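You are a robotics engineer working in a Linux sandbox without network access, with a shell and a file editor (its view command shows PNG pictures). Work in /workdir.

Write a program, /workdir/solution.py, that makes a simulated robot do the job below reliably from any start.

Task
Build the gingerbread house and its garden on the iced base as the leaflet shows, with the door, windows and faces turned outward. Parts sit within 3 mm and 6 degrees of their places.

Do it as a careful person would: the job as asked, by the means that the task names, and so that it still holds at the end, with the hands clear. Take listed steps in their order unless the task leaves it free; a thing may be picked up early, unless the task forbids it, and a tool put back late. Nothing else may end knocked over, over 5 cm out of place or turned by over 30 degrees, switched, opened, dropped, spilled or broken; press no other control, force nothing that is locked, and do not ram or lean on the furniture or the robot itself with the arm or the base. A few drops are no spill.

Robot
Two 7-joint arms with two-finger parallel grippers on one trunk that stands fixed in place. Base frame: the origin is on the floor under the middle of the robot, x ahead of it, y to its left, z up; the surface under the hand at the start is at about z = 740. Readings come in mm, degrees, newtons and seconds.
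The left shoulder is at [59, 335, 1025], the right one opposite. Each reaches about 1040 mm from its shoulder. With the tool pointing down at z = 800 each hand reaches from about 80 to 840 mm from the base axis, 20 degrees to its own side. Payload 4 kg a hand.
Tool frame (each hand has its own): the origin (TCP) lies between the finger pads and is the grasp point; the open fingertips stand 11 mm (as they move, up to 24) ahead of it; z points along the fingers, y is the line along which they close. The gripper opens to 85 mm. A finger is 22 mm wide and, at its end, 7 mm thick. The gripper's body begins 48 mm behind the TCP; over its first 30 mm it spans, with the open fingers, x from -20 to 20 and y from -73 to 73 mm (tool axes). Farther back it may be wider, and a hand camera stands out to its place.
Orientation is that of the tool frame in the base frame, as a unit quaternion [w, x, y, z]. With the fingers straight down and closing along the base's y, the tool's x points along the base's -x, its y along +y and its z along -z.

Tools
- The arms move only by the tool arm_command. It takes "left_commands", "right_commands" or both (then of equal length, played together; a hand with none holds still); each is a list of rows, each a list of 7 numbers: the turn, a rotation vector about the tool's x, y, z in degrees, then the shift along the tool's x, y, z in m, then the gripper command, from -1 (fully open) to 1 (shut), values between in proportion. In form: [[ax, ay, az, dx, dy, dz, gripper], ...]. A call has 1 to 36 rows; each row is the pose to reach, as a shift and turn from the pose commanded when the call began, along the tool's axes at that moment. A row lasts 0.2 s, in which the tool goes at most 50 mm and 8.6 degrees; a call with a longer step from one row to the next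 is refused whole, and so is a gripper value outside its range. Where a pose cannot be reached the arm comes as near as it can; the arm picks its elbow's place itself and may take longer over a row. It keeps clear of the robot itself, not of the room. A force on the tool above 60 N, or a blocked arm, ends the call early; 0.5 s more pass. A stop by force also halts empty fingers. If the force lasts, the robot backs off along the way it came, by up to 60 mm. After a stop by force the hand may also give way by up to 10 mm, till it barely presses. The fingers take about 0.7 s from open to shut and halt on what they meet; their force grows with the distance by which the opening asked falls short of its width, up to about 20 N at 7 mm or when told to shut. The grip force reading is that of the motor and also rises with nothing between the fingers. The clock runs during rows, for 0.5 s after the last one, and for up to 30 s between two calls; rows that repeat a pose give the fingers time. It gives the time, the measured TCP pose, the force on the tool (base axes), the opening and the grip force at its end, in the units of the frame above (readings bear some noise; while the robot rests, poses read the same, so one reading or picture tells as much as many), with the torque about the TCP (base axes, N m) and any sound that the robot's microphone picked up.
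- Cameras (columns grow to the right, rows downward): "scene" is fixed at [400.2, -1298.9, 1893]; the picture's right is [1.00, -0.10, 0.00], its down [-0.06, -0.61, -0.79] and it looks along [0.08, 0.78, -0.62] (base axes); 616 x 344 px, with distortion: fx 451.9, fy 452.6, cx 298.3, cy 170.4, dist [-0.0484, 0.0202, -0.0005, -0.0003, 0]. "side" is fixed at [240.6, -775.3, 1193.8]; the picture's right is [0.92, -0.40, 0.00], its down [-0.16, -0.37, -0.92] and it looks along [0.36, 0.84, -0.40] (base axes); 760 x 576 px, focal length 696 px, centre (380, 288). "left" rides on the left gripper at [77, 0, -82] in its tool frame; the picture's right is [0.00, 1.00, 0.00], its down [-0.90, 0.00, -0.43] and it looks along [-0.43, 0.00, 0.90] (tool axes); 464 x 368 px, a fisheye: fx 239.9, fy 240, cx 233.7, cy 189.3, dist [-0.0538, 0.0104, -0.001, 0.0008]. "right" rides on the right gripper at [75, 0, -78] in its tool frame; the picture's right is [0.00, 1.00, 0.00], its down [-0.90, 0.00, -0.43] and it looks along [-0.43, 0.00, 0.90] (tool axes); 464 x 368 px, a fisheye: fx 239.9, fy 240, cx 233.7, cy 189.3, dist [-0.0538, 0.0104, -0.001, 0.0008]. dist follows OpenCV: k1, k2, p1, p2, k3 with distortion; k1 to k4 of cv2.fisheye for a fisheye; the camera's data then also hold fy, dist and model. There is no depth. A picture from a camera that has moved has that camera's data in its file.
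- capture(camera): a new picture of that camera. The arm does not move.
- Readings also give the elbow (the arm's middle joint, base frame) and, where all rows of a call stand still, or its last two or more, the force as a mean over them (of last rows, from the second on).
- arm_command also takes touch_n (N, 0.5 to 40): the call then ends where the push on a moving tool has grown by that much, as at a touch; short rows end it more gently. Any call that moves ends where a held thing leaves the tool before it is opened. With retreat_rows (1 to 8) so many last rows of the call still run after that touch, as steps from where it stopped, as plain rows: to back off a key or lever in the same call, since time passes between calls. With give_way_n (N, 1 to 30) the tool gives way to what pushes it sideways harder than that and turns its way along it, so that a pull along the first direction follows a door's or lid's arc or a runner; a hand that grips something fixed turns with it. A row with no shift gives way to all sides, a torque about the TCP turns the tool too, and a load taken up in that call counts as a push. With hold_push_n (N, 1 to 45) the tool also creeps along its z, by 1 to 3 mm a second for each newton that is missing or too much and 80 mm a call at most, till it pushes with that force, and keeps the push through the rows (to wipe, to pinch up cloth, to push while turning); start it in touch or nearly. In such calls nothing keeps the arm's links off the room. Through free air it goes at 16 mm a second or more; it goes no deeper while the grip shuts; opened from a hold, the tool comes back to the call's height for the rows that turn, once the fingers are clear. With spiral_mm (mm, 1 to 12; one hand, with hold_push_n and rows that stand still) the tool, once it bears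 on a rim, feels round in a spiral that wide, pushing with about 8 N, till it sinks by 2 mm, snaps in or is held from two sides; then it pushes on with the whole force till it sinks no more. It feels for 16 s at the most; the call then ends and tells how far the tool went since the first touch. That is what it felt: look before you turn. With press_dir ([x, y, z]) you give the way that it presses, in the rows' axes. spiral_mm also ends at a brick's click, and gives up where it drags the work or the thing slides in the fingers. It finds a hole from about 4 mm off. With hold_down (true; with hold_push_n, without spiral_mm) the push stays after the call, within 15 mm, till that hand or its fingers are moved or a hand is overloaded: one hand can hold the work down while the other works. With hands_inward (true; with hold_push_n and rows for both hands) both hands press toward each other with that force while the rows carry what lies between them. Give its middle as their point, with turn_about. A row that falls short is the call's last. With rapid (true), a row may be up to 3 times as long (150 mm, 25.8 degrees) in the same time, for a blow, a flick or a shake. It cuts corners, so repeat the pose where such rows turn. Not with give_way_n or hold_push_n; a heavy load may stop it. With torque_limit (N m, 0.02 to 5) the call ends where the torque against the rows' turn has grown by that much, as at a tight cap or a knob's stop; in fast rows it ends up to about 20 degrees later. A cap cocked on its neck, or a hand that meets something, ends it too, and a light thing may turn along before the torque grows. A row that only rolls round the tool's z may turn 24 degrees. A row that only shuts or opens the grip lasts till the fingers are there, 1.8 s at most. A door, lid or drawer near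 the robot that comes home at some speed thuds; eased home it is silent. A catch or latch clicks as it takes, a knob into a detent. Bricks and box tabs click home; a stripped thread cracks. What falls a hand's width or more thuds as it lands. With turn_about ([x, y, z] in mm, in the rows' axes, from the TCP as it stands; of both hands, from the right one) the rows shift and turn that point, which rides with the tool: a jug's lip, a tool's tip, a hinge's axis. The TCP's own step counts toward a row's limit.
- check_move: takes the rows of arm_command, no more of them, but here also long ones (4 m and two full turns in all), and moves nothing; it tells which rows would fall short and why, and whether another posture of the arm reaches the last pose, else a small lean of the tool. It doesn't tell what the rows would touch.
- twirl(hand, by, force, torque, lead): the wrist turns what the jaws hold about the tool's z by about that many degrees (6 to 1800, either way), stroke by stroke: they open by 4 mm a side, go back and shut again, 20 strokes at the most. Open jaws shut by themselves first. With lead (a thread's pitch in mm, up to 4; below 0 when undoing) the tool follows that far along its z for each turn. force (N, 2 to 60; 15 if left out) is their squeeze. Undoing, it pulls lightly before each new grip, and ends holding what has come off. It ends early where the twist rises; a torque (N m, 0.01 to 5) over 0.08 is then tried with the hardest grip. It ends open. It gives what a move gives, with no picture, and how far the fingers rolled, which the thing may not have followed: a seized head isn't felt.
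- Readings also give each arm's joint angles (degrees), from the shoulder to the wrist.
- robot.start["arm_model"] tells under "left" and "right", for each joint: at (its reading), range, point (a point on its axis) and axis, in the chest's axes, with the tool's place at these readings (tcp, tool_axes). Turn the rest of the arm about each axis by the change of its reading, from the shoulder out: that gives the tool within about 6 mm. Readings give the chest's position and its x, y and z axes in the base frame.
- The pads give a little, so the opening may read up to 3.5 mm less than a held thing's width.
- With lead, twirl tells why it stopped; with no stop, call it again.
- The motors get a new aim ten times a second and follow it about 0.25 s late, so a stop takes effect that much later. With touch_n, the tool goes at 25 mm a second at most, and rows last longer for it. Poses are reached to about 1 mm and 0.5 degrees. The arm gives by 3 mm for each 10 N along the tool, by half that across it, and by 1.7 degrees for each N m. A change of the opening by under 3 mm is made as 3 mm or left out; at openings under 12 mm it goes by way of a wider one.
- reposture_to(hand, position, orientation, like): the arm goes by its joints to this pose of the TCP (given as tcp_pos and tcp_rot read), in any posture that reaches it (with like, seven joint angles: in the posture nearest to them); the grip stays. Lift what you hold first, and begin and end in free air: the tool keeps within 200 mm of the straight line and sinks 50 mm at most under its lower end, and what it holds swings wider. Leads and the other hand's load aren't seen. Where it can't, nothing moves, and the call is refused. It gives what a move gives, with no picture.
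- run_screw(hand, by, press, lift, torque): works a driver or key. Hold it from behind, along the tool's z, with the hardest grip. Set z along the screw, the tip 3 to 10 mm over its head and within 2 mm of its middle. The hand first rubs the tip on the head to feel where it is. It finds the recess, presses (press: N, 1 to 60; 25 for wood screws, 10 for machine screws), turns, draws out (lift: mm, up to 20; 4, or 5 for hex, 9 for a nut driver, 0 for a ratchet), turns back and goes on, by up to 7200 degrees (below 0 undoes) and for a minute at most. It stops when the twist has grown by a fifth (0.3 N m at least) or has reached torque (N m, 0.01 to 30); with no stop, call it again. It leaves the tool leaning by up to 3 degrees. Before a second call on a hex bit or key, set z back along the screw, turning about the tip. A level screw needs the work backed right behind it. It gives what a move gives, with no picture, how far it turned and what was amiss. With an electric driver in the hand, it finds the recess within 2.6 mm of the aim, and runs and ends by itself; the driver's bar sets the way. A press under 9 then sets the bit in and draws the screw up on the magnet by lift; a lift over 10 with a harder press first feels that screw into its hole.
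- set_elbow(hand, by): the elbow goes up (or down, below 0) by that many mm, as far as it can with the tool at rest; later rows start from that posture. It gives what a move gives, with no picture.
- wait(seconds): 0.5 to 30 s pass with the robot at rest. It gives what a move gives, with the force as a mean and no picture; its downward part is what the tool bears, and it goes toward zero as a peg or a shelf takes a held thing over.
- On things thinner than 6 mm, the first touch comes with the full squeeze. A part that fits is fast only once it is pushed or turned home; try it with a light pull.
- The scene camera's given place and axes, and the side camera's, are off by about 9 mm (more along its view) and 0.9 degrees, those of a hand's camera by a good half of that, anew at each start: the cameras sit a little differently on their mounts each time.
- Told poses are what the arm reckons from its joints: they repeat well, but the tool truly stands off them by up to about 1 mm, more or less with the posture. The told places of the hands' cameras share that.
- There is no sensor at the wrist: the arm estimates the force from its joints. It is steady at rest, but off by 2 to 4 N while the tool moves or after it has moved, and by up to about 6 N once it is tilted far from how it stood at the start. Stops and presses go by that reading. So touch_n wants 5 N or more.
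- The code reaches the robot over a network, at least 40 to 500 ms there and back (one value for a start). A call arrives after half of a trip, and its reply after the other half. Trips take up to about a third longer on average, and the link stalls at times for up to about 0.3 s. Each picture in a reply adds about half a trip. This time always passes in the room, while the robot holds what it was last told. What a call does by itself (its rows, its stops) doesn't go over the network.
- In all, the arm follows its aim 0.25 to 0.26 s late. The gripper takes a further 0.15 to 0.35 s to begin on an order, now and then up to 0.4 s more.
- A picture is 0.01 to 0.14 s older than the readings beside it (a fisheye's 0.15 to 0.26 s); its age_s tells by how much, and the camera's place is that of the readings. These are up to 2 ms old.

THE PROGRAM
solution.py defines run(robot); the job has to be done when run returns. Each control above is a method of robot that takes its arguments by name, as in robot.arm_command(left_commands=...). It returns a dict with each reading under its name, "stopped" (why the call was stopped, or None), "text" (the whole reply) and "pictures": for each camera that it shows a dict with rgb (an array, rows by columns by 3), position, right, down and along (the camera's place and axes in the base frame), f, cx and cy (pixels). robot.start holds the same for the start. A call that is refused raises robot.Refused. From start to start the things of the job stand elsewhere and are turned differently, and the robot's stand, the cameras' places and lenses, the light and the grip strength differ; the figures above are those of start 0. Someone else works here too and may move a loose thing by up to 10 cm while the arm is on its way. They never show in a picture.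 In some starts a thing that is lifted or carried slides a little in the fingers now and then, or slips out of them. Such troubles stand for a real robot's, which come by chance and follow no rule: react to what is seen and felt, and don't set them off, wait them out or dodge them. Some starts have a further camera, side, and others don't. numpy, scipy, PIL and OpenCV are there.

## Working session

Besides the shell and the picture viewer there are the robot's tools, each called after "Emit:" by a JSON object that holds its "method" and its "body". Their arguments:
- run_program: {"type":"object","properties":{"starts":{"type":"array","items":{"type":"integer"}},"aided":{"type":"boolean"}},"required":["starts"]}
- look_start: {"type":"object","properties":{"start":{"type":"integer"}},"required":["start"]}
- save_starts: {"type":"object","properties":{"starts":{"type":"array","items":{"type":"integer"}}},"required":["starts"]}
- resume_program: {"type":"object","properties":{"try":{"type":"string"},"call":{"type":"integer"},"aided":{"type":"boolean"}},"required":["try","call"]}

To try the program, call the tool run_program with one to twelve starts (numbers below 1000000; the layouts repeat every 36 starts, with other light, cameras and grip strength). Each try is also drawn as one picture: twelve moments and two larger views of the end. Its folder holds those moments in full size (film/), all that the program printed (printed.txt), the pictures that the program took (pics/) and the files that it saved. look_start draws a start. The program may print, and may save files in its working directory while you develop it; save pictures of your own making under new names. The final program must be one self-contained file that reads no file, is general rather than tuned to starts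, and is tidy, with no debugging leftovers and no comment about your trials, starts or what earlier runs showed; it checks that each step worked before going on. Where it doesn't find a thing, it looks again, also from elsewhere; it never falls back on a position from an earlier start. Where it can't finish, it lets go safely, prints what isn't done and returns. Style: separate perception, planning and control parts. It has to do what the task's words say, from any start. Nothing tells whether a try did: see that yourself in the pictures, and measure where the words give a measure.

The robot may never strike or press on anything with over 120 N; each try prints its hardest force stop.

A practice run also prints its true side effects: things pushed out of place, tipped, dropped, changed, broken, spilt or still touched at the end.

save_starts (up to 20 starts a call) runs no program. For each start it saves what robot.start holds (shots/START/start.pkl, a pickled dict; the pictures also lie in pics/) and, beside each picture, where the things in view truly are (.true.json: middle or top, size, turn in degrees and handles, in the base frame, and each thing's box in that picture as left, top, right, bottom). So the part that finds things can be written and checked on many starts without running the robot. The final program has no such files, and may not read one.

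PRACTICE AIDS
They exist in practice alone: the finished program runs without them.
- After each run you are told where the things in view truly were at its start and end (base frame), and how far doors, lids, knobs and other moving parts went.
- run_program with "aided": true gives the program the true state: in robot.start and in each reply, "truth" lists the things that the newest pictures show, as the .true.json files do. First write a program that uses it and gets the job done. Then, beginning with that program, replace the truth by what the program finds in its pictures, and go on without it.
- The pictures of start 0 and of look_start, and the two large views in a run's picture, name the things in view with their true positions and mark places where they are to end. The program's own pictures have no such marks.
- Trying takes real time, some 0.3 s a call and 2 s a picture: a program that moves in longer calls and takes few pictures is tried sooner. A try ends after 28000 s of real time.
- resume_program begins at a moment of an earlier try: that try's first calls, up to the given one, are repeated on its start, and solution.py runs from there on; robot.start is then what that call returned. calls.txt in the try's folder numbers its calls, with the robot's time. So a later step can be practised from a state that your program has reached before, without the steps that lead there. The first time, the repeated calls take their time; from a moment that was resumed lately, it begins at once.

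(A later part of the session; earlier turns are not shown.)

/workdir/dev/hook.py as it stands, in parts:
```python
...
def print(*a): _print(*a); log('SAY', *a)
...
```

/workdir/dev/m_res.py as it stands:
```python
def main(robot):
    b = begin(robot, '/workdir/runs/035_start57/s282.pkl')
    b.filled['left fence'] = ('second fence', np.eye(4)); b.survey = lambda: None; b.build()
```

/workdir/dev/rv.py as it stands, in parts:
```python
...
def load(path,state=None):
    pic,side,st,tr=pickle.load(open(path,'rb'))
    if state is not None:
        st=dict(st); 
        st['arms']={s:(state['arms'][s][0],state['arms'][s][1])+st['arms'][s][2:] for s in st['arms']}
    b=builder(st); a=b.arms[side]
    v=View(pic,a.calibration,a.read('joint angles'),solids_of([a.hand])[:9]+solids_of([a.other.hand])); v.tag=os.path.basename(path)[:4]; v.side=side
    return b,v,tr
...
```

```bash
cd /workdir && cat src/5_control.py src/6_job.py
```

```text
# =====================================================================================
# Control
# =====================================================================================

TOUCH = 7.0     # N


class Setback(Trouble):
    """A step did not work, but may at another try."""


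class Dropped(Setback):
    def __init__(self, message, part):
        super().__init__(message)
        self.part = part


class Arm:
    """One arm with its gripper and camera. Poses are true ones, that is, corrected by the calibration."""

    def __init__(self, robot, side, readings):
        self.robot, self.side, self.readings = robot, side, readings
        self.sign = 1 if side == "left" else -1
        chest = make_pose(np.transpose(readings["chest axes"]), readings["chest position"])
        self.calibration = Calibration(readings["arm_model"][side], chest)
        self.aim, self.asked, self.load, self.other = self.told, 85.0, None, None

    def read(self, name):
        return self.readings["%s_%s" % (self.side, name)]

    @property
    def told(self):
        return make_pose(Rotation.from_quat(np.roll(self.read("tcp_rot"), -1)).as_matrix(), self.read("tcp_pos"))

    @property
    def pose(self):
        return self.calibration.bend(self.calibration.joint_axes(self.read("joint angles"))) @ self.told

    @property
    def opening(self):
        return self.read("gripper_width")

    @property
    def hand(self):
        return Thing("hand", hand_model(round(self.opening)), self.pose)

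    @property
    def twist(self):
        angle = twist(self.side, self.told)
        return angle + 360 * round((self.sign * self.read("joint angles")[6] - angle) / 360)

    def send(self, steps, **options):
        """One call with these steps from the pose last commanded. Gives why it was stopped, if it was."""
        rows = [[*map(float, step[3:]), *map(float, step[:3] / 1000), 1 - 2 * self.asked / 85] for step in steps]
        self.readings.update(self.robot.arm_command(**{self.side + "_commands": rows}, **options))
        stopped = self.readings["stopped"]
        self.aim = self.told if stopped else self.aim @ from_step(steps[-1])
        if self.load and self.read("finger_force") < 0.4:
            part = self.unload(None)
            raise Dropped("the %s slipped out of the hand" % part.name, part)
        return stopped

    def unload(self, support):
        part, self.load = self.load, None
        part.put(part.pose, support)
        return part

    def follow(self, poses, stride=42.0, **options):
        """Moves through poses, by at most 'stride' in a row. Gives why it was stopped, if it was."""
        back = self.told @ inverse(self.pose)
        path = even_steps([self.aim] + [back @ pose for pose in poses], stride, 7.8)
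        path.append(path[-1])
        while path:
            steps = (to_step(inverse(self.aim) @ pose) for pose in path[:36])
            steps = list(itertools.takewhile(lambda step: norm(step[3:]) < 165, steps))
            path = path[len(steps):]
            if self.send(steps, **options):
                return self.readings["stopped"]
        # The commanded pose is not told; it is tracked, and drawn toward the measured one.
        miss = to_step(inverse(self.aim) @ self.told)
        self.aim = self.aim @ from_step(miss * (1.0 if norm(miss) > 4 else 0.3))
        return None

    def shift(self, shifts, stride, **options):
        """Moves by shifts from where the tool is. It is not turned, so it keeps its direction exactly."""
        start = make_pose((self.pose @ inverse(self.told) @ self.aim)[:3, :3], self.pose[:3, 3])
        return self.follow([shifted(start, shift) for shift in shifts], stride, **options)

    def travel(self, pose, scene, opening=None):
        """Goes to a pose on a way that clears the things of the scene."""
        self.asked = self.asked if opening is None else opening
        for _ in range(2):
            cloud = np.r_[scene.cloud(without=[self.load]), apply(self.other.pose, self.other.hand.model.cloud)]
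            stopped = self.follow(route(self.side, self.pose, self.twist, pose, max(self.opening, self.asked), self.load, cloud))
            if stopped:
                raise Setback("the %s arm was stopped: %s" % (self.side, stopped))
            if max(gap(self.pose, pose)) < 3:
                return
        raise Setback("the %s arm falls short" % self.side)

    def grip(self, opening):
        self.asked = opening
        self.send([np.zeros(6)] * 2)

    def grasp(self, hold):
        """Closes the fingers gently; where they stop short, again from wide open. Tells whether they hold something."""
        for attempt in range(5):
            self.grip(hold.squeezed - 0.07 * attempt)
            if self.read("finger_force") > 1.7:
                return True
            self.grip(hold.wide)
        return False

    def look(self):
        picture = self.robot.capture(camera=self.side)["pictures"][self.side]
        fingers = solids_of([self.hand])[:len(finger_boxes(0))]
        return View(picture, self.calibration, self.read("joint angles"), fingers + solids_of([self.other.hand]))


# =====================================================================================
# The job
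# =====================================================================================

NOWHERE = frame(x=-5000)
NUDGES = [(0, 0), (0, 0), (1.8, 0), (-1.8, 0), (0, 1.4), (0, -1.4)]
CALIBRATION_VIEWS = [(160, 130), (70, 65), (130, 0), (70, -65), (110, -130)]
LOOKOUTS = [(500, 210), (680, 100), (420, 400), (680, 380), (380, 60)]


class Builder:
    def __init__(self, robot):
        readings = dict(robot.start)
        self.arms = {side: Arm(robot, side, readings) for side in SHOULDERS}
        self.arms["left"].other, self.arms["right"].other = self.arms["right"], self.arms["left"]
        self.scene, self.steps, self.filled = Scene(), leaflet_steps(), {}
        self.base = self.scene.add(Thing("base", BASE, NOWHERE))
        for name, contents in RACK_CONTENTS.items():
            rack = self.scene.add(Thing(name, RACK, NOWHERE))
            for entry in contents:
                self.scene.add(Thing(*entry, rack))
        for name, model in (("first roof", ROOF), ("second roof", ROOF), ("leaflet", LEAFLET)):
            self.scene.add(Thing(name, model, NOWHERE))
        self.stick = self.scene.add(Thing("peppermint stick", STICK, NOWHERE))

    # ---- Looking

    def use(self, side):
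        """Gives one arm, with the other out of its way."""
        self.park(self.arms[side].other)
        return self.arms[side]

    def park(self, arm):
        spot = np.array([280.0, 540.0 * arm.sign, 1090.0])
        if norm(arm.pose[:3, 3] - spot) > 30:
            arm.travel(tool_pose(arm.side, spot, -UP, np.clip(arm.twist, -140, 140)), self.scene)

    def look_at(self, side, target, distance, twist_angle=None, tilt=(0.0, 0.0, 0.0)):
        arm = self.use(side)
        twist_angle = np.clip(arm.twist, -140, 140) if twist_angle is None else twist_angle
        arm.travel(gaze(side, target, distance, twist_angle, tilt), self.scene, None if arm.load else 85.0)
        return arm.look()

    def look_around(self, near):
        """Pictures of the whole table, one by one, beginning near a point."""
        spots = [np.array([x, y * sign, TABLE_Z]) for x, y in LOOKOUTS for sign in (1, -1)]
        for spot in sorted(spots, key=lambda spot: norm(spot - near)):
            yield self.look_at("left" if spot[1] > 0 else "right", spot, 260)

    def search(self, thing):
        """Finds a thing that lies on the table."""
        for view in self.look_around(thing.pose[:3, 3]):
            if self.spot_stick([view]) if thing is self.stick else locate(self.scene, [view], thing):
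                return
        raise Trouble("the %s was not found" % thing.name)

    def spot_stick(self, views):
        pose = find_stick(self.scene, views)
        if pose is not None:
            same_way = pose[:3, 0] @ self.stick.pose[:3, 0] > 0
            self.stick.put(pose if same_way else along_line(pose[:3, 3], -pose[:3, 0]), None)
        return pose is not None

    def survey(self):
        """Finds all things from high above, then works out the errors of arms and cameras at the base."""
        for _ in range(3):
            for arm in self.arms.values():
                arm.calibration.values = np.zeros(13)
                arm.travel(tool_pose(arm.side, np.array([500.0, 210.0 * arm.sign, 1160.0]), -UP, 145.0 * arm.sign), self.scene)
            overviews = [arm.look() for arm in self.arms.values()]
            things = [thing for thing in self.scene if thing.model in FOOTPRINTS]
            for thing in [thing for thing in things if not locate(self.scene, overviews, thing)]:
                self.search(thing)
            views = [self.look_at(side, self.base.pose[:3, 3], distance, angle * self.arms[side].sign, 0.25 * direction(90 + 144 * k))
                     for side in ("right", "left") for k, (distance, angle) in enumerate(CALIBRATION_VIEWS)]
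            scores = calibrate(views + overviews, self.scene, False)
            if slant(self.base.pose) < 0.8:
                scores = calibrate(views + overviews, self.scene, True)
            if min(scores[:len(views)]) > 0.5:
                for thing in things[1:]:
                    locate(self.scene, overviews, thing)
                self.spot_stick(views + overviews)
                return
        raise Trouble("the base could not be measured")

    def anchor_base(self):
        """Measures the base anew after it has moved."""
        self.search(self.base)
        side = min(self.arms, key=lambda side: self.arms[side].load is not None)
        views = [self.look_at(side, self.base.pose[:3, 3], 190, angle) for angle in (-70, 70)]
        if not confirm(self.scene, views, self.base):
            raise Setback("the base does not keep still")

    def sight(self, view, part):
        """Refits a part that is to be picked up. Tells whether it was seen."""
        if part is self.stick:
            return self.spot_stick([view])
        support = part.parent or part
        if support is not self.base and not confirm(self.scene, [view], support):
            return False
        if part.parent:
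            fit = self.scene.fit([view], part, IN_SLOT, (12, 6, 3, 2))
            part.correct(fit.change)
            return fit.score > (0.12 if part.model is CANE else 0.35)
        return True

    # ---- Handling

    def pick(self, pick):
        """Takes a part and lifts it clear."""
        arm, part, hold = self.use(pick.side), pick.part, pick.hold
        tip = np.array([0.0, 0.0, fingertip(hold.wide)])

        def above(rise):
            tool = pick.tool(pick.lean, rise)
            return within_reach(arm.side, tool, apply(tool, tip))

        expected = part.pose
        arm.travel(above(55), self.scene, pick.opening(pick.lean))
        if not self.sight(arm.look(), part):
            self.search(part.parent or part)
            raise Setback("the %s was not in its place" % part.name)
        if max(gap(expected, part.pose)) > 12:
            raise Setback("the %s has moved" % part.name)
        if pick.opening(pick.lean) > arm.asked + 3:
            arm.grip(pick.opening(pick.lean))
        arm.follow([above(40)], 15)
        if arm.follow([above(rise) for rise in (25, 15, 0)], 3.5, touch_n=TOUCH):
            arm.follow([above(rise) for rise in (15, 25, 55)], 10)
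            raise Setback("the hand touched something at the %s" % part.name)
        if arm.asked > hold.wide + 3:
            arm.grip(hold.wide)
        if not arm.grasp(hold):
            arm.follow([above(rise) for rise in (15, 25, 55)], 10)
            raise Setback("the hand missed the %s" % part.name)
        error = to_step(inverse(arm.pose) @ pick.tool(pick.lean)) * (1, 0, 1, 0, 1, 0)
        part.parent, part.local, arm.load = arm, from_step(error) @ inverse(hold.tool), part
        arm.shift([part.pose[:3, 2] * (TAB_DEPTH + 3)], 6)

    def seat(self, plan, support):
        """Where the held part is let go."""
        goal = (support.pose if support else np.eye(4)) @ plan.goal
        guides = [(self.scene[name].pose, self.base.pose @ pose) for name, pose in map(self.filled.get, plan.place.guides)]
        return guided(goal, plan.pick.part.model, guides) @ plan.place.release

    def watch(self, plan, support, hovering):
        """Measures the held part and what it goes into, with the hand's own camera. False if the base is not there."""
        arm, part = self.arms[plan.pick.side], plan.pick.part
        view = arm.look()
        if support is self.base and not register(self.scene, view):
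            return False
        for name in plan.place.guides * hovering:
            self.sight(view, self.scene[self.filled[name][0]])
        if plan.pick.hold.by_faces:
            if hovering:
                part.correct(self.scene.fit([view], part, SIDEWAYS, (6, 3, 2), arm.pose @ frame(z=12)).change)
            shifts, rises = (np.arange(-8, 8.1, 0.5), (-8, -4, 0)) if hovering else ([0], range(0, 40, 2))
            measure_edge_on(self.scene, view, part, arm.pose, shifts, rises)
        else:
            measure(self.scene, view, part, IN_HAND, arm.pose @ frame(z=12))
        return True

    def put(self, plan, support):
        """Brings the held part to its place and lets go once it is in."""
        arm, part, place = self.arms[plan.pick.side], plan.pick.part, plan.place

        def tool(goal, rise):
            return goal @ frame(z=rise) @ inverse(part.local)

        for nudge in NUDGES:
            hover = tool(self.seat(plan, support), place.depth + HOVER)
            if max(gap(arm.pose, hover)) > 6:
                self.use(arm.side).travel(hover, self.scene)
            if not self.watch(plan, support, True):
                self.anchor_base()
                continue
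            goal = self.seat(plan, support) @ frame(*nudge)
            arm.follow([tool(goal, place.depth + HOVER), tool(goal, place.depth + 3)], 5)
            arm.shift([apply(goal, (0, 0, rise)) - part.pose[:3, 3] for rise in (place.entry + 2, 0)], 2.5, touch_n=TOUCH)
            if self.watch(plan, support, False) and (inverse(goal) @ part.pose)[2, 3] < 5.5:
                return self.let_go(plan, support)
            arm.shift([goal[:3, 2] * (place.depth + HOVER - (inverse(goal) @ part.pose)[2, 3])], 5)
        raise Setback("the %s does not go in" % part.name)

    def let_go(self, plan, support):
        arm = self.arms[plan.pick.side]
        away = arm.unload(support).pose[:3, 2]
        arm.grip(plan.pick.hold.loose)
        back = shifted(arm.pose, away * 50)
        arm.follow([shifted(arm.pose, away * 25), within_reach(arm.side, back, back[:3, 3])], 10)

    def check(self, plan):
        """Makes sure that a part which was let go sits in its place."""
        arm, part = self.arms[plan.pick.side], plan.pick.part
        part.put(self.base.pose @ plan.goal, self.base)
        for pose in itertools.islice(viewpoints(self.scene, arm.side, arm.twist, part), 3):
            arm.travel(pose, self.scene, 85.0)
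            view = arm.look()
            if register(self.scene, view) and measure(self.scene, view, part, LET_GO):
                distance, angle = gap(part.local @ frame(*part.model.middle), plan.goal @ frame(*part.model.middle))
                if distance < 3 and angle < 6:
                    return
        print("the %s does not sit in its place" % part.name)

    def fill(self, places):
        """Fills the places of one step."""
        setbacks = 0
        while places := [place for place in places if place.name not in self.filled]:
            used = [name for name, _ in self.filled.values()]
            parts = [t for t in self.scene if t.model is places[0].model and t.name not in used]
            if not in_work_area(parts[0].pose[:3, 3]):
                self.search(parts[0])
            plan = pair_up(step_plans(self.scene, parts, places, self.base.pose), self.base.pose)[0][1]
            if plan is None:
                print("out of reach")
                return
            try:
                self.pick(plan.pick)
            except Setback as setback:
                print(setback)
                if (setbacks := setbacks + 1) > 5:
                    raise
                continue
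            self.put(plan, self.base)
            self.check(plan)
            self.filled[plan.place.name] = plan.pick.part.name, plan.goal

    def build(self):
        self.survey()
        for places in self.steps:
            self.fill(places)
        for arm in self.arms.values():
            self.park(arm)


def run(robot):
    Builder(robot).build()
```

```bash
cd /workdir && cat dev/hook.py dev/m_all.py dev/res.sh dev/build.py dev/ed.py dev/sm.sh dev/lg.sh; cat dev/mock.py
```

```text
import pickle, sys, traceback, time, os
np.set_printoptions(precision=2, suppress=True, linewidth=200)
_log = open('log.txt', 'a')
def log(*a): _log.write(' '.join(map(str, a)) + '\n'); _log.flush()
class _Robot:
    def __init__(s, r, n=0): s.r = r; s.start = r.start; s.Refused = r.Refused; s.n = n; s.truth = {}; s.npic = 0; s.t = r.start.get('time_s', 0)
    def __getattr__(s, name):
        f = getattr(s.r, name)
        def call(**kw):
            s.n += 1
            rep = f(**kw)
            s.t = rep.get('time_s', s.t)
            if name == 'capture': s.pic = rep['pictures'][kw['camera']]; s.truth = rep.get('truth', [])
            txt = rep.get('text', '')
            snd = [l for l in txt.split('\n') if 'sound' in l.lower() or 'crash' in l or 'thud' in l]
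            if rep.get('stopped') or snd: log('   !! call', s.n, name, rep.get('stopped'), snd)
            if rep.get('stopped'): log('      text:', txt[:700].replace('\n', ' | '))
            return rep
        return call
G = {}
def _state(b):
    return dict(things={t.name: (t.local.copy(), getattr(t.parent, 'name', None) or getattr(t.parent, 'side', None)) for t in b.scene},
                arms={s: (a.calibration.values.copy(), a.calibration.table_colour, a.aim, a.asked, a.load and a.load.name) for s, a in b.arms.items()},
                filled=dict(b.filled), readings={k: v for k, v in b.arms['left'].readings.items() if k not in ('pictures', 'truth')}, n=G['r'].n)
def _restore(b, st):
    for n, (l, p) in st['things'].items():
        b.scene[n].local = l; b.scene[n].parent = b.arms.get(p) or b.scene.things.get(p)
    for s, (v, c, aim, asked, load) in st['arms'].items():
        a = b.arms[s]; a.calibration.values = v; a.calibration.table_colour = c; a.aim = aim; a.asked = asked; a.load = b.scene.things.get(load)
    b.filled = dict(st['filled'])
def _wrap(cls, name, before=None, after=None):
    f = getattr(cls, name) if isinstance(cls, type) else cls[name]
    def g(*a, **k):
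        if before: before(*a, **k)
        r = f(*a, **k)
        if after: after(r, *a, **k)
        return r
    if isinstance(cls, type): setattr(cls, name, g)
    else: cls[name] = g
def _after_look(v, arm):
    r = G['r']; r.npic += 1; v.tag = 'v%03d' % r.n
    pickle.dump((r.pic, arm.side, _state(G['b']), r.truth), open(v.tag + '.pkl', 'wb'))
    log('  look', v.tag, arm.side, 't', r.t)
_wrap(Arm, 'look', after=_after_look)
def _after_fit(f, scene, views, thing, sigma, radii, about=None, start=None, members=None):
    if sys._getframe(2).f_code.co_name in ('measure', 'sight', 'confirm') or (members and sigma is STEADY):
        log('    fit', thing.name, len(views), f.step, '%d/%d' % (f.hits, f.count))
_wrap(Scene, 'fit', after=_after_fit)
def _after_follow(r, arm, poses, stride=42.0, **o):
    e = to_step(inverse(poses[-1]) @ arm.pose)
    log('  move', G['r'].n, arm.side, poses[-1][:3, 3], 'err', e, 'F', arm.read('ft_force'), 'w', arm.opening, arm.read('finger_force'), 'j', np.round(arm.read('joint angles')).astype(int), 'tw %.0f' % arm.twist, 't', G['r'].t, r or '')
_wrap(Arm, 'follow', after=_after_follow)
_wrap(Arm, 'grip', after=lambda r, arm, w: log('  grip', G['r'].n, arm.side, w, arm.opening, arm.read('finger_force')))
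_wrap(globals(), 'calibrate', after=lambda r, views, scene, level: log('  cal', level, np.array(r), scene['base'].pose[:3, 3], round(heading(scene['base'].pose), 2), round(slant(scene['base'].pose), 2), *['\n     %s' % a.calibration.values for a in G['b'].arms.values()]))
_wrap(globals(), 'locate', after=lambda r, scene, views, t: log('  locate', t.name, r, t.pose[:3, 3], round(heading(t.pose), 1)))
_wrap(globals(), 'find_stick', after=lambda r, scene, views: log('  stick', None if r is None else (r[:3, 3], round(heading(r), 1), round(slant(r), 1))))
def _true(part, pose=None):
    tr = G['r'].truth; pose = part.pose if pose is None else pose
    if not tr: return ''
    B = [t for t in tr if 'iced' in t['name']]
    if B: G['bo'] = (np.array(B[0]['centre']) - apply(G['b'].base.pose, BASE.middle)) * (1, 1, 0)
    c = apply(pose, part.model.middle); t = min(tr, key=lambda t: norm(np.array(t['centre']) - c))
    return 'true %s %s dyaw %.1f tilt %s' % (t['name'][-8:], pose[:3, :3].T @ (np.array(t['centre']) - c - G.get('bo', 0)), (t['yaw'] - heading(pose) + 45) % 90 - 45, t['tilt'])
_wrap(globals(), 'measure', after=lambda r, scene, view, part, sigma, about=None: log('    measured', r, part.name, _true(part)))
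_wrap(globals(), 'measure_edge_on', before=lambda scene, view, part, *a: G.update(p0=part.pose), after=lambda r, scene, view, part, *a: log('    slid', to_step(inverse(G['p0']) @ part.pose)[:3], _true(part)))
def _before_pick(b, p):
    pickle.dump(_state(b), open('s%03d.pkl' % G['r'].n, 'wb'))
    log('PICK', p.part.name, p.side, 'call', G['r'].n, 'cost %.1f' % p.cost, 'lean', p.lean, 'hold', to_step(p.hold.tool @ FINGERS_DOWN), 'cpu %.0f' % time.process_time())
_wrap(Builder, 'pick', before=_before_pick)
def _after_check(r, b, plan):
    part = plan.pick.part; goal = b.base.pose @ plan.goal
    log('  DONE', plan.place.name, 'est err', to_step(inverse(goal) @ part.pose), _true(part, goal))
_wrap(Builder, 'put', before=lambda b, plan, parent: (log('PUT', plan.place.name, 'call', G['r'].n)))
_wrap(Builder, 'check', after=_after_check)
_print = print
def print(*a): _print(*a); log('SAY', *a)
def begin(robot, state=None):
    st = pickle.load(open(state, 'rb')) if state else None
    G['r'] = r = _Robot(robot, st['n'] if st else 0)
    if st: r.start = {**st['readings'], **robot.start}
    G['b'] = b = Builder(r)
    if st: _restore(b, st)
    return b
def run(robot):
    t0 = time.time()
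    try: main(robot)
    except Exception: log(traceback.format_exc()); _print(traceback.format_exc()[-150:])
    log('END sim', G['r'].t, 'pics', G['r'].npic, 'cpu %.0f' % time.process_time())
    pickle.dump(_state(G['b']), open('end.pkl', 'wb'))
def main(robot):
    begin(robot).build()
#!/bin/bash
# res.sh RUN CALL [python body]: builds a solution that resumes from a pickled state
d=$(ls -d /workdir/runs/$1* | head -1); f=$(printf "$d/s%03d.pkl" $2); ls $f || exit 1
cat > /workdir/dev/m_res.py <<E
def main(robot):
    b = begin(robot, '$f')
    ${3:-b.survey = lambda: None; b.build()}
E
cd /workdir && python dev/build.py dev/hook.py dev/m_res.py && python -c "import solution"
import glob,sys
src=''.join(open(f).read() for f in sorted(glob.glob('/workdir/src/[0-9]*.py')))
open('/workdir/sol.py','w').write(src)
if len(sys.argv)>1:
    open('/workdir/solution.py','w').write(src+''.join('\n\n'+open(f).read() for f in sys.argv[1:] if f!='final'))
def sub(f,a,b):
    f='/workdir/src/'+{1:'1_geometry',2:'2_kit',3:'3_perception',4:'4_planning',5:'5_control',6:'6_job'}[f]+'.py'
    s=open(f).read(); assert s.count(a)==1,(f,a,s.count(a)); open(f,'w').write(s.replace(a,b))
#!/bin/bash
# summary of runs: sm.sh RUN [pattern]
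for d in runs/$1*; do echo "== $d"; grep -E "${2:-DONE|SAY|END|Trouble|Setback|Error|!!}" $d/log.txt | sed -e 's/  */ /g' -e 's/\[ /[/g' -e 's/; the commanded.*//' -e 's/the force on the tool changed by as much as was asked/touch/' | cut -c1-${W:-140}; done
#!/bin/bash
# condensed log: lg.sh run [from-pattern] [lines]
sed -n "/${2:-PICK}/,\$p" runs/$1*/log.txt | grep -v -E "text:|!! call|${X:-zzz}" | sed -e 's/ j \[.*\] tw/ tw/' -e 's/  */ /g' -e 's/\[ /[/g' -e 's/ t [0-9.]*//' -e 's/stopped in row \([0-9]*\).*/STOP\1/' -e 's/-0\. /0 /g' -e 's/0\. /0 /g' | cut -c1-${W:-150} | head -${3:-60}
"""offline dry run with perfect perception: python -m dev.mock LAYOUTS  (runs sol.py + hook in /tmp/mock)"""
import sys, os, time, pickle, types
from dev.plan import fullscene
import numpy as np
os.makedirs('/tmp/mock', exist_ok=True)
def dry(s):
    true = fullscene(s); st = pickle.load(open(f'/workdir/shots/{s}/start.pkl', 'rb'))
    d = '/tmp/mock/%d' % s; os.makedirs(d, exist_ok=True); os.chdir(d); open('log.txt', 'w').close()
    M = types.ModuleType('m'); g = M.__dict__
    exec(compile(open('/workdir/sol.py').read(), '/workdir/sol.py', 'exec'), g)
    notes = []
    def note(t):
        if t not in notes: notes.append(t)
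    class Robot:
        class Refused(Exception): pass
        def __init__(r):
            r.start = {k: v for k, v in st.items() if k != 'pictures'}; r.rd = dict(r.start); r.t = 0; r.n = 0
            r.pose = {h: M.make_pose(M.Rotation.from_quat(np.roll(st[h + '_tcp_rot'], -1)).as_matrix(), st[h + '_tcp_pos']) for h in ('left', 'right')}
        def arm_command(r, **kw):
            h = 'left' if 'left_commands' in kw else 'right'; rows = np.array(kw[h + '_commands']); assert 1 <= len(rows) <= 36
            p0 = prev = r.pose[h]; sg = 1 if h == 'left' else -1; j = list(r.rd[h + '_joint angles']); b = g['G']['b']; arm = b.arms[h]; r.n += 1
            w = (1 - rows[-1, 6]) * 42.5; cloud = b.scene.cloud(without=[arm.load])
            for row in rows:
                p = p0 @ M.from_step(np.r_[row[3:6] * 1000, row[:3]]); dist, ang = M.gap(prev, p); prev = p
                if dist > 50 or ang > 8.6: raise r.Refused('step')
                reach, bend, tw = M.posture(h, p); j[6] = sg * (tw + 360 * round((sg * j[6] - tw) / 360))
                if reach > 734 or abs(j[6]) > 168 or bend > 118: note('LIMIT@%s' % r.what)
                if dist > 8 and M.clearance(M.hand_boxes(w), p, cloud) < 0.3: note('HIT@%s' % r.what)
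            r.pose[h] = prev; r.t += 0.2 * len(rows) + 0.7
            r.rd.update({h + '_tcp_pos': list(prev[:3, 3]), h + '_tcp_rot': list(np.roll(M.Rotation.from_matrix(prev[:3, :3]).as_quat(), 1)), h + '_joint angles': j,
                         h + '_gripper_width': w, h + '_finger_force': 3.0, 'stopped': None, 'time_s': r.t, 'text': ''})
            return dict(r.rd)
    robot = Robot(); robot.what = 'survey'; pics = [0]
    def look(arm): pics[0] += 1
    names = {'roof0': 'first roof', 'roof1': 'second roof', 'stick': 'peppermint stick'}
    def survey(b):
        for t in true:
            if t.parent is None: b.scene[names.get(t.name, t.name)].local = t.pose
        if b.stick.pose[0, 3] > 0: b.stick.local = g['MOCK_STICK'](b) if 'MOCK_STICK' in g else b.stick.local
    M.Arm.look = look; M.Builder.survey = survey; M.Builder.sight = lambda b, v, p: True
    M.register = M.measure = M.confirm = M.locate = lambda *a, **k: True
    M.measure_edge_on = lambda *a, **k: None
    if os.path.exists('/workdir/dev/mock_extra.py'): exec(open('/workdir/dev/mock_extra.py').read(), dict(globals(), M=M, g=g, true=true, layout=s, note=note))
    exec(compile(open('/workdir/dev/hook.py').read().replace("_wrap(Arm, 'look', after=_after_look)", '').replace("pickle.dump(_state(b), open('s%03d.pkl' % G['r'].n, 'wb'))", ''), 'hook', 'exec'), g)
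    g['_print'] = lambda *a: note(' '.join(map(str, a)))
    g['_wrap'](M.Builder, 'pick', before=lambda b, p: setattr(robot, 'what', p.part.name))
    g['main'] = lambda r: g['begin'](r).build()
    t0 = time.process_time(); M.run(robot)
    print('%2d' % s, 'filled', len(g['G']['b'].filled), 'calls', robot.n, 'pics', pics[0], 'cpu %.0f' % (time.process_time() - t0), notes, flush=True)
    os.chdir('/workdir')
if __name__ == '__main__':
    for s in sys.argv[1:]: dry(int(s))
```

```bash
cd /workdir && ls runs/036*/ && cat dev/crop.py | head -40 && X=zzz dev/lg.sh 036 PICK 40
```

```text
calls.txt
end.pkl
film
film.png
log.txt
pics
printed.txt
s282.pkl
s298.pkl
s313.pkl
s328.pkl
s343.pkl
s358.pkl
solution.py
v285.pkl
v300.pkl
v315.pkl
v330.pkl
v345.pkl
v360.pkl
"""crop.py name half run:tag ... : crops around a thing, with its axis ends / features"""
from dev.rv import *
import sys
name=sys.argv[1].replace('_',' '); H=int(sys.argv[2]); ims=[]
for a in sys.argv[3:]:
    run,tag=a.split(':'); d=glob.glob('runs/%s*'%run)[0]
    b,v,tr=load('%s/v%03d.pkl'%(d,int(tag))); t=b.arms[v.side].load if name=='held' else b.scene[name]
    S=max(2,240//H); im=up(v.rgb.astype(np.uint8),S); c=(v.project(apply(t.pose,t.model.middle))*S).astype(int)
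    if os.environ.get('LAB'): im=up(labim(v),S)
    if os.environ.get('F'): draw(v,b.scene,[t],S,im=im)
    im=cv2.copyMakeBorder(im,*[H*S]*4,cv2.BORDER_CONSTANT)[c[1]:c[1]+2*H*S,c[0]:c[0]+2*H*S].copy()
    cv2.putText(im,a,(3,20),0,.6,(255,255,0),2); ims.append(im)
sv('a',grid(ims,min(4,len(ims))))
PICK rear cane right call 282 cost 0.3 lean 0 hold [11. -2.39 66.93 9.42 9.42 -89.64] cpu 2
 move 283 left [280 540 1090.] err [-1.01 0 -0.4 0.06 -0.01 -0.06] F [0.0, -0.1, 1.4] w 85.1 0.0 tw 45 
 move 284 right [757.97 -374.4 878.86] err [0.28 -1.22 -0.53 -0.04 0.05 -0.1 ] F [0.4, 0.1, 0.3] w 42.3 0.1 tw 0 
 look v285 right
 fit garden rack 1 [0.63 -0.52 0 0 0 0.01] 107/146
 fit rear cane 1 [0.11 0.05 -0.01 -0.68 0.01 -0.09] 18/74
 move 286 right [758.75 -374.08 863.89] err [-0.21 0.12 -0.27 0.06 0.4 0.07] F [2.0, -0.3, 1.3] w 42.3 0.1 tw 0 
 move 287 right [758.18 -371.3 824. ] err [-0.08 -0.27 -0.21 0.17 -0.18 0.11] F [2.2, 1.1, 0.0] w 42.3 0.1 tw 1 
 grip 288 right 29.3 29.1 0.0
 grip 289 right 42 42.3 0.1
 grip 290 right 29.23 29.1 0.1
 grip 291 right 42 42.3 0.1
 grip 292 right 29.16 29.1 0.0
 grip 293 right 42 42.3 0.0
 grip 294 right 29.09 29.1 0.1
 grip 295 right 42 42.3 0.1
 grip 296 right 29.02 29.1 0.1
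 grip 297 right 42 42.3 0.2
 move 298 right [758.97 -375.13 878.86] err [-0.37 0.07 -0.13 0.18 -0.07 0.1 ] F [-0.5, -1.5, 1.6] w 42.3 0.1 tw -0 
SAY the hand missed the rear cane
PICK rear cane right call 298 cost 0.3 lean 0 hold [11. -2.39 66.93 9.42 9.42 -89.64] cpu 2
 move 299 right [758.97 -375.13 878.86] err [-0.41 -0.12 0.08 0.18 -0.18 0.1 ] F [-0.5, -1.5, 1.6] w 42.3 0.1 tw -0 
 look v300 right
 fit garden rack 1 [-0.05 0.29 0 0 0 0.05] 99/144
 fit rear cane 1 [0.49 0.01 -0.02 -0.46 0.04 -0.08] 16/78
 move 301 right [760 -374.53 863.84] err [0.32 -0.7 0.04 -0.31 0.28 0.03] F [0.3, -2.4, 3.4] w 42.3 0.1 tw 0 
 move 302 right [759.1 -371.73 823.94] err [-0.03 -0.1 -0.16 -0.43 0.27 0.03] F [0.5, 0.6, 1.2] w 42.3 0.0 tw 1 
 grip 303 right 29.3 29.1 0.0
 grip 304 right 42 42.3 0.1
 grip 305 right 29.23 29.1 0.0
 grip 306 right 42 42.3 0.0
 grip 307 right 29.16 29.1 0.0
 grip 308 right 42 42.3 0.0
 grip 309 right 29.09 29.1 0.1
 grip 310 right 42 42.3 0.0
 grip 311 right 29.02 29.1 0.1
 grip 312 right 42 42.3 0.0
 move 313 right [760.34 -375.58 878.8 ] err [0.83 0.17 -0.99 -0.18 -0.18 0.05] F [0.1, -0.1, 1.3] w 42.3 0.0 tw -0 
SAY the hand missed the rear cane
PICK rear cane right call 313 cost 0.3 lean 0 hold [11. -2.39 66.93 9.42 9.42 -89.64] cpu 3
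```

```bash
cd /workdir && F=1 python -m dev.crop rear_cane 40 036:285 036:300 036:360 && cp v/a.png v/b.png && python -m dev.crop rear_cane 40 036:285 036:300 036:360 && python - <<'E'
import cv2,numpy as np
a=cv2.imread('/workdir/v/a.png');b=cv2.imread('/workdir/v/b.png');cv2.imwrite('/workdir/v/a.png',np.vstack([a,b]))
import json,glob
t=json.load(open(glob.glob('/workdir/shots/21/pics/*scene*.true.json')[0]))
t=t if isinstance(t,list) else t.get('things',t)
for x in t:
    if 'cane' in x['name'] or 'rack' in x['name']: print(x)
E
```

```text
{'name': 'candy cane', 'centre': [720.0, -367.0, 784.0], 'size': [30.0, 8.0, 77.0], 'yaw': -87.0, 'tilt': 4, 'foot_top_z': [744.0, 823.0], 'box': [414, 265, 431, 287]}
{'name': 'candy cane', 'centre': [760.0, -365.0, 784.0], 'size': [30.0, 8.0, 77.0], 'yaw': -87.0, 'tilt': 4, 'foot_top_z': [744.0, 823.0], 'box': [430, 260, 447, 281]}
```

View /workdir/v/a.png

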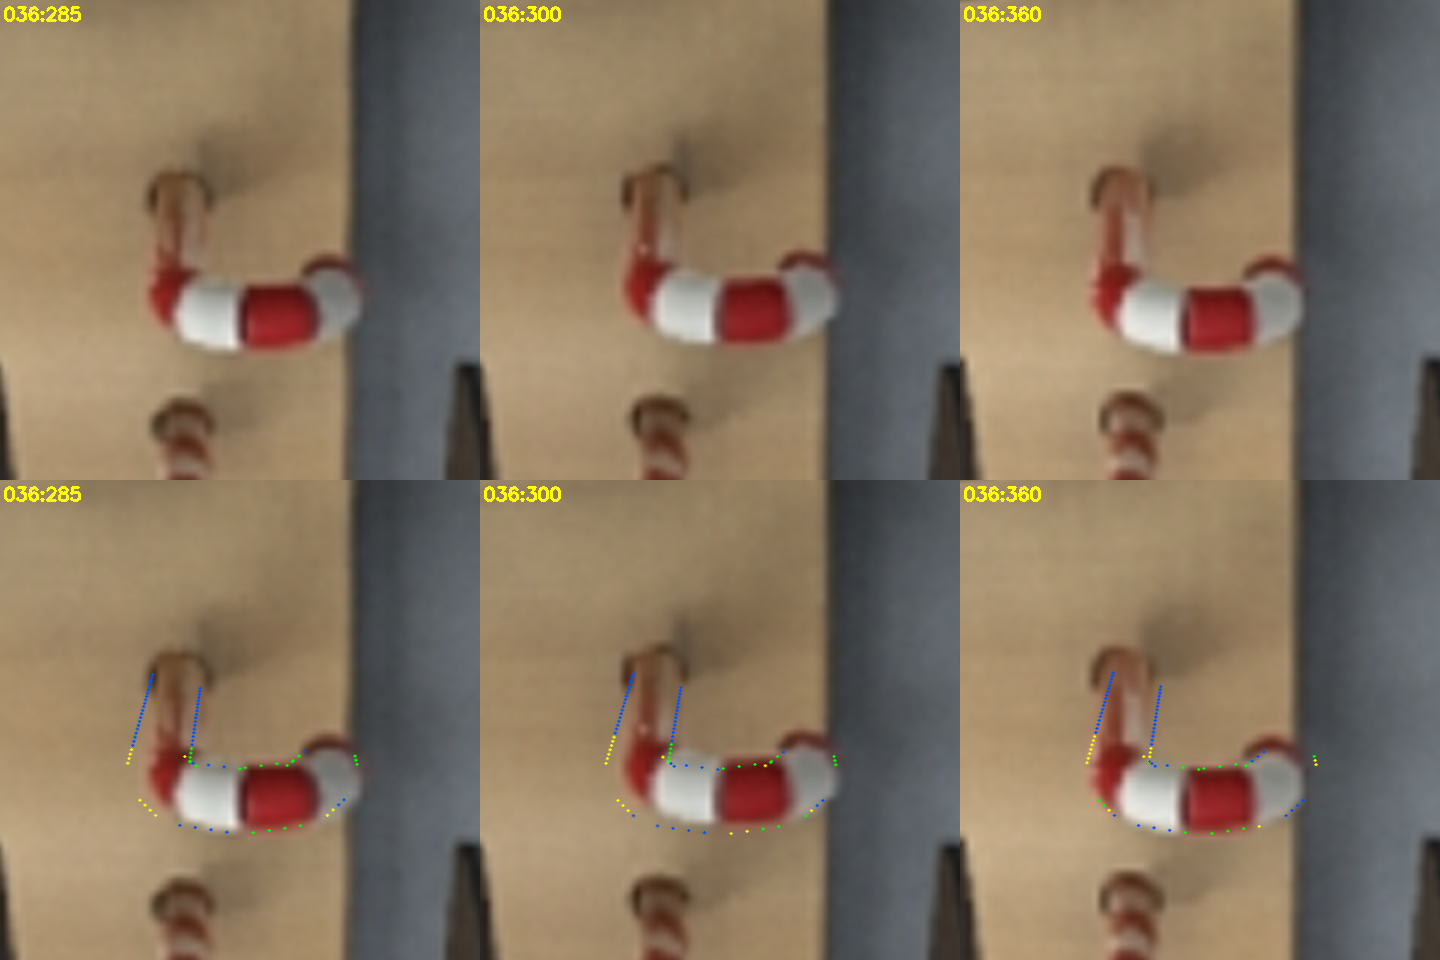

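```bash
cd /workdir && dev/res.sh 035_start57 282 "b.filled['left fence']=('second fence',np.eye(4))
    arm=b.use('right'); part=b.scene['rear cane']
    for pose in itertools.islice(viewpoints(b.scene,'right',arm.twist,part),2):
        arm.travel(pose,b.scene,85.0); arm.look()
    plan=pair_up(step_plans(b.scene,[b.scene['front cane'],part],b.steps[9],b.base.pose),b.base.pose)[0][1]
    def grasp(self,hold):
        for w in (28.6,28.2,27.8,27.4,27.0,26.6,26.2,25.8,25.4,25,24,22):
            self.grip(w); log('  F',self.read('ft_force'))
            if w in (27.4,26.2): self.look()
            self.grip(hold.wide)
        self.look()
        return False
    Arm.grasp=grasp
    b.pick(plan.pick)"
```

```text
/workdir/runs/035_start57/s282.pkl
```

Emit:
{"method": "resume_program", "body": {"try": "runs/035_start57", "call": 282, "aided": true}}

```text
start 57: the program ran to its end; ended at 684 s after 40 calls; force stops 0; side effects: none; picture: runs/037_start57/film.png
truly, at the start (base frame, mm): iced gingerbread base middle [499.0, -2.0, 748.0], turned 6.0 degrees; gingerbread wall middle [646.0, 343.0, 783.0], turned -92.0 degrees; gingerbread wall middle [694.0, 341.0, 783.0], turned -92.0 degrees; gingerbread door gable middle [742.0, 339.0, 813.0], turned -92.0 degrees; gingerbread window gable middle [790.0, 337.0, 813.0], turned -92.0 degrees; gingerbread fence middle [669.0, -232.0, 770.0], turned -87.0 degrees; gingerbread fence middle [674.0, -336.0, 770.0], turned -87.0 degrees; gingerbread man middle [733.0, -211.0, 787.0], turned -87.0 degrees; snowman cookie middle [737.0, -286.0, 781.0], turned -87.0 degrees; forked tree cookie middle [799.0, -226.0, 790.0], turned -87.0 degrees; pointed tree cookie middle [804.0, -330.0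, 794.0], turned -87.0 degrees; gingerbread roof middle [481.0, 213.0, 753.0], turned 74.0 degrees; candy cane middle [720.0, -367.0, 784.0], turned -87.0 degrees; gingerbread roof middle [486.0, -284.0, 753.0], turned -103.0 degrees; candy cane middle [760.0, -365.0, 784.0], turned -87.0 degrees; peppermint stick middle [744.0, 95.0, 745.0], turned 180.0 degrees
truly, at the end (base frame, mm): iced gingerbread base middle [499.0, -2.0, 748.0], turned 6.0 degrees; gingerbread wall middle [416.0, 24.0, 793.0], turned -84.0 degrees; gingerbread wall middle [516.0, 35.0, 793.0], turned 96.0 degrees; gingerbread door gable middle [471.0, -20.0, 811.0], turned 6.0 degrees; gingerbread window gable middle [461.0, 79.0, 811.0], turned -174.0 degrees; gingerbread fence middle [616.0, -83.0, 768.0], turned 6.0 degrees; gingerbread fence middle [405.0, -105.0, 777.0], turned 6.0 degrees; gingerbread man middle [546.0, -70.0, 785.0], turned 6.0 degrees; snowman cookie middle [607.0, -26.0, 779.0], turned 6.0 degrees; forked tree cookie middle [599.0, 58.0, 788.0], turned 6.0 degrees; pointed tree cookie middle [804.0, -330.0, 794.0], turned -87.0 degrees; gingerbread roof middle [417.0, 25.0, 854.0], turned -174.0 degrees; candy cane middle [720.0, -368.0, 783.0], turned -87.0 degrees; gingerbread roof middle [515.0, 34.0, 854.0], turned 6.0 degrees; candy cane middle [761.0, -366.0, 783.0], turned -90.0 degrees; peppermint stick middle [466.0, 30.0, 884.0], turned -174.0 degrees
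k)
  File "solution.py", line 1553, in pick
    raise Setback("the hand missed the %s" % part.name)
<run_path>.Setback: the hand missed the rear cane
```

```bash
cd /workdir && X=zzz dev/lg.sh 037 . 70 | grep -v "right 42 "; t=$(ls runs/037*/v*.pkl | sed 's/.*v\([0-9]*\).pkl/037:\1/' | tr '\n' ' '); echo $t; python -m dev.crop rear_cane 80 $t
```

```text
 move 283 left [280 540 1090.] err [-0.43 0.56 -0.21 -0.08 -0.22 -0.09] F [0.0, -0.4, 1.1] w 85.1 0.2 tw 44 
 move 284 right [715.39 -393.47 880.63] err [-0.51 -0.13 -0.57 -0.29 0.02 0.02] F [0.0, 1.0, 2.5] w 85.1 0.1 tw 135 
 look v285 right
 move 288 right [715.39 -341.82 880.63] err [0.61 1.11 -0.58 0.28 -0.24 0.11] F [0.5, -0.4, 3.6] w 85.1 0.0 tw -134 
 look v289 right
PICK rear cane right call 289 cost 0.3 lean 0 hold [11. -2.39 66.93 9.42 9.42 -89.64] cpu 2
 move 291 right [757.97 -374.4 878.86] err [0.53 0.31 -0.48 0.06 -0.05 0.03] F [0.1, 0.0, 1.2] w 42.3 0.0 tw -0 
 look v292 right
 fit garden rack 1 [0.4 -0.15 0 0 0 0.1 ] 123/145
 fit rear cane 1 [0.26 0.05 -0.02 -0.61 0.02 -0.07] 17/78
 move 293 right [759.13 -373.97 863.88] err [-0.25 -0.46 -0.26 0.16 0.34 0.07] F [1.2, 0.2, 2.4] w 42.3 0.0 tw -0 
 move 294 right [758.59 -371.18 823.98] err [-0.05 -0.51 0.2 -0.17 -0.01 -0.05] F [1.9, -0.4, 4.0] w 42.3 0.2 tw 1 
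 grip 295 right 28.6 28.3 0.0
 F [1.9, -0.5, 4.1]
 grip 297 right 28.2 28.3 0.1
 F [2.0, -0.6, 4.1]
 grip 299 right 27.8 28.3 0.0
 F [2.1, -0.6, 4.0]
 grip 301 right 27.4 27.2 0.0
 F [2.1, -0.5, 4.0]
 look v302 right
 grip 304 right 27.0 27.7 0.0
 F [2.0, -0.6, 4.0]
 grip 306 right 26.6 27.2 1.4
 F [2.0, -0.6, 4.2]
 grip 308 right 26.2 27.2 2.6
 F [2.0, -0.6, 4.1]
 look v309 right
 grip 311 right 25.8 27.2 2.4
 F [2.1, -0.6, 4.1]
 grip 313 right 25.4 27.2 4.6
 F [2.0, -0.5, 4.1]
 grip 315 right 25 27.7 4.8
 F [1.8, -0.3, 2.9]
 grip 317 right 24 27.7 7.0
 F [1.9, -0.2, 3.0]
 grip 319 right 22 27.7 14.5
 F [1.7, -0.1, 3.1]
 look v321 right
 move 322 right [759.33 -375.02 878.84] err [0.31 0.1 -0.23 -0.17 -0.01 -0.06] F [2.3, 0.1, 1.5] w 42.3 0.1 tw -0 
Traceback (most recent call last):
 File "solution.py", line 1743, in run
 try: main(robot)
 ~~~~^^^^^^^
 File "solution.py", line 1764, in main
 b.pick(plan.pick)
 ~~~~~~^^^^^^^^^^^
 File "solution.py", line 1692, in g
 r = f(*a, **k)
 File "solution.py", line 1553, in pick
 raise Setback("the hand missed the %s" % part.name)
<run_path>.Setback: the hand missed the rear cane

END sim 683.7 pics 6 cpu 2
037:285 037:289 037:292 037:302 037:309 037:321
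```

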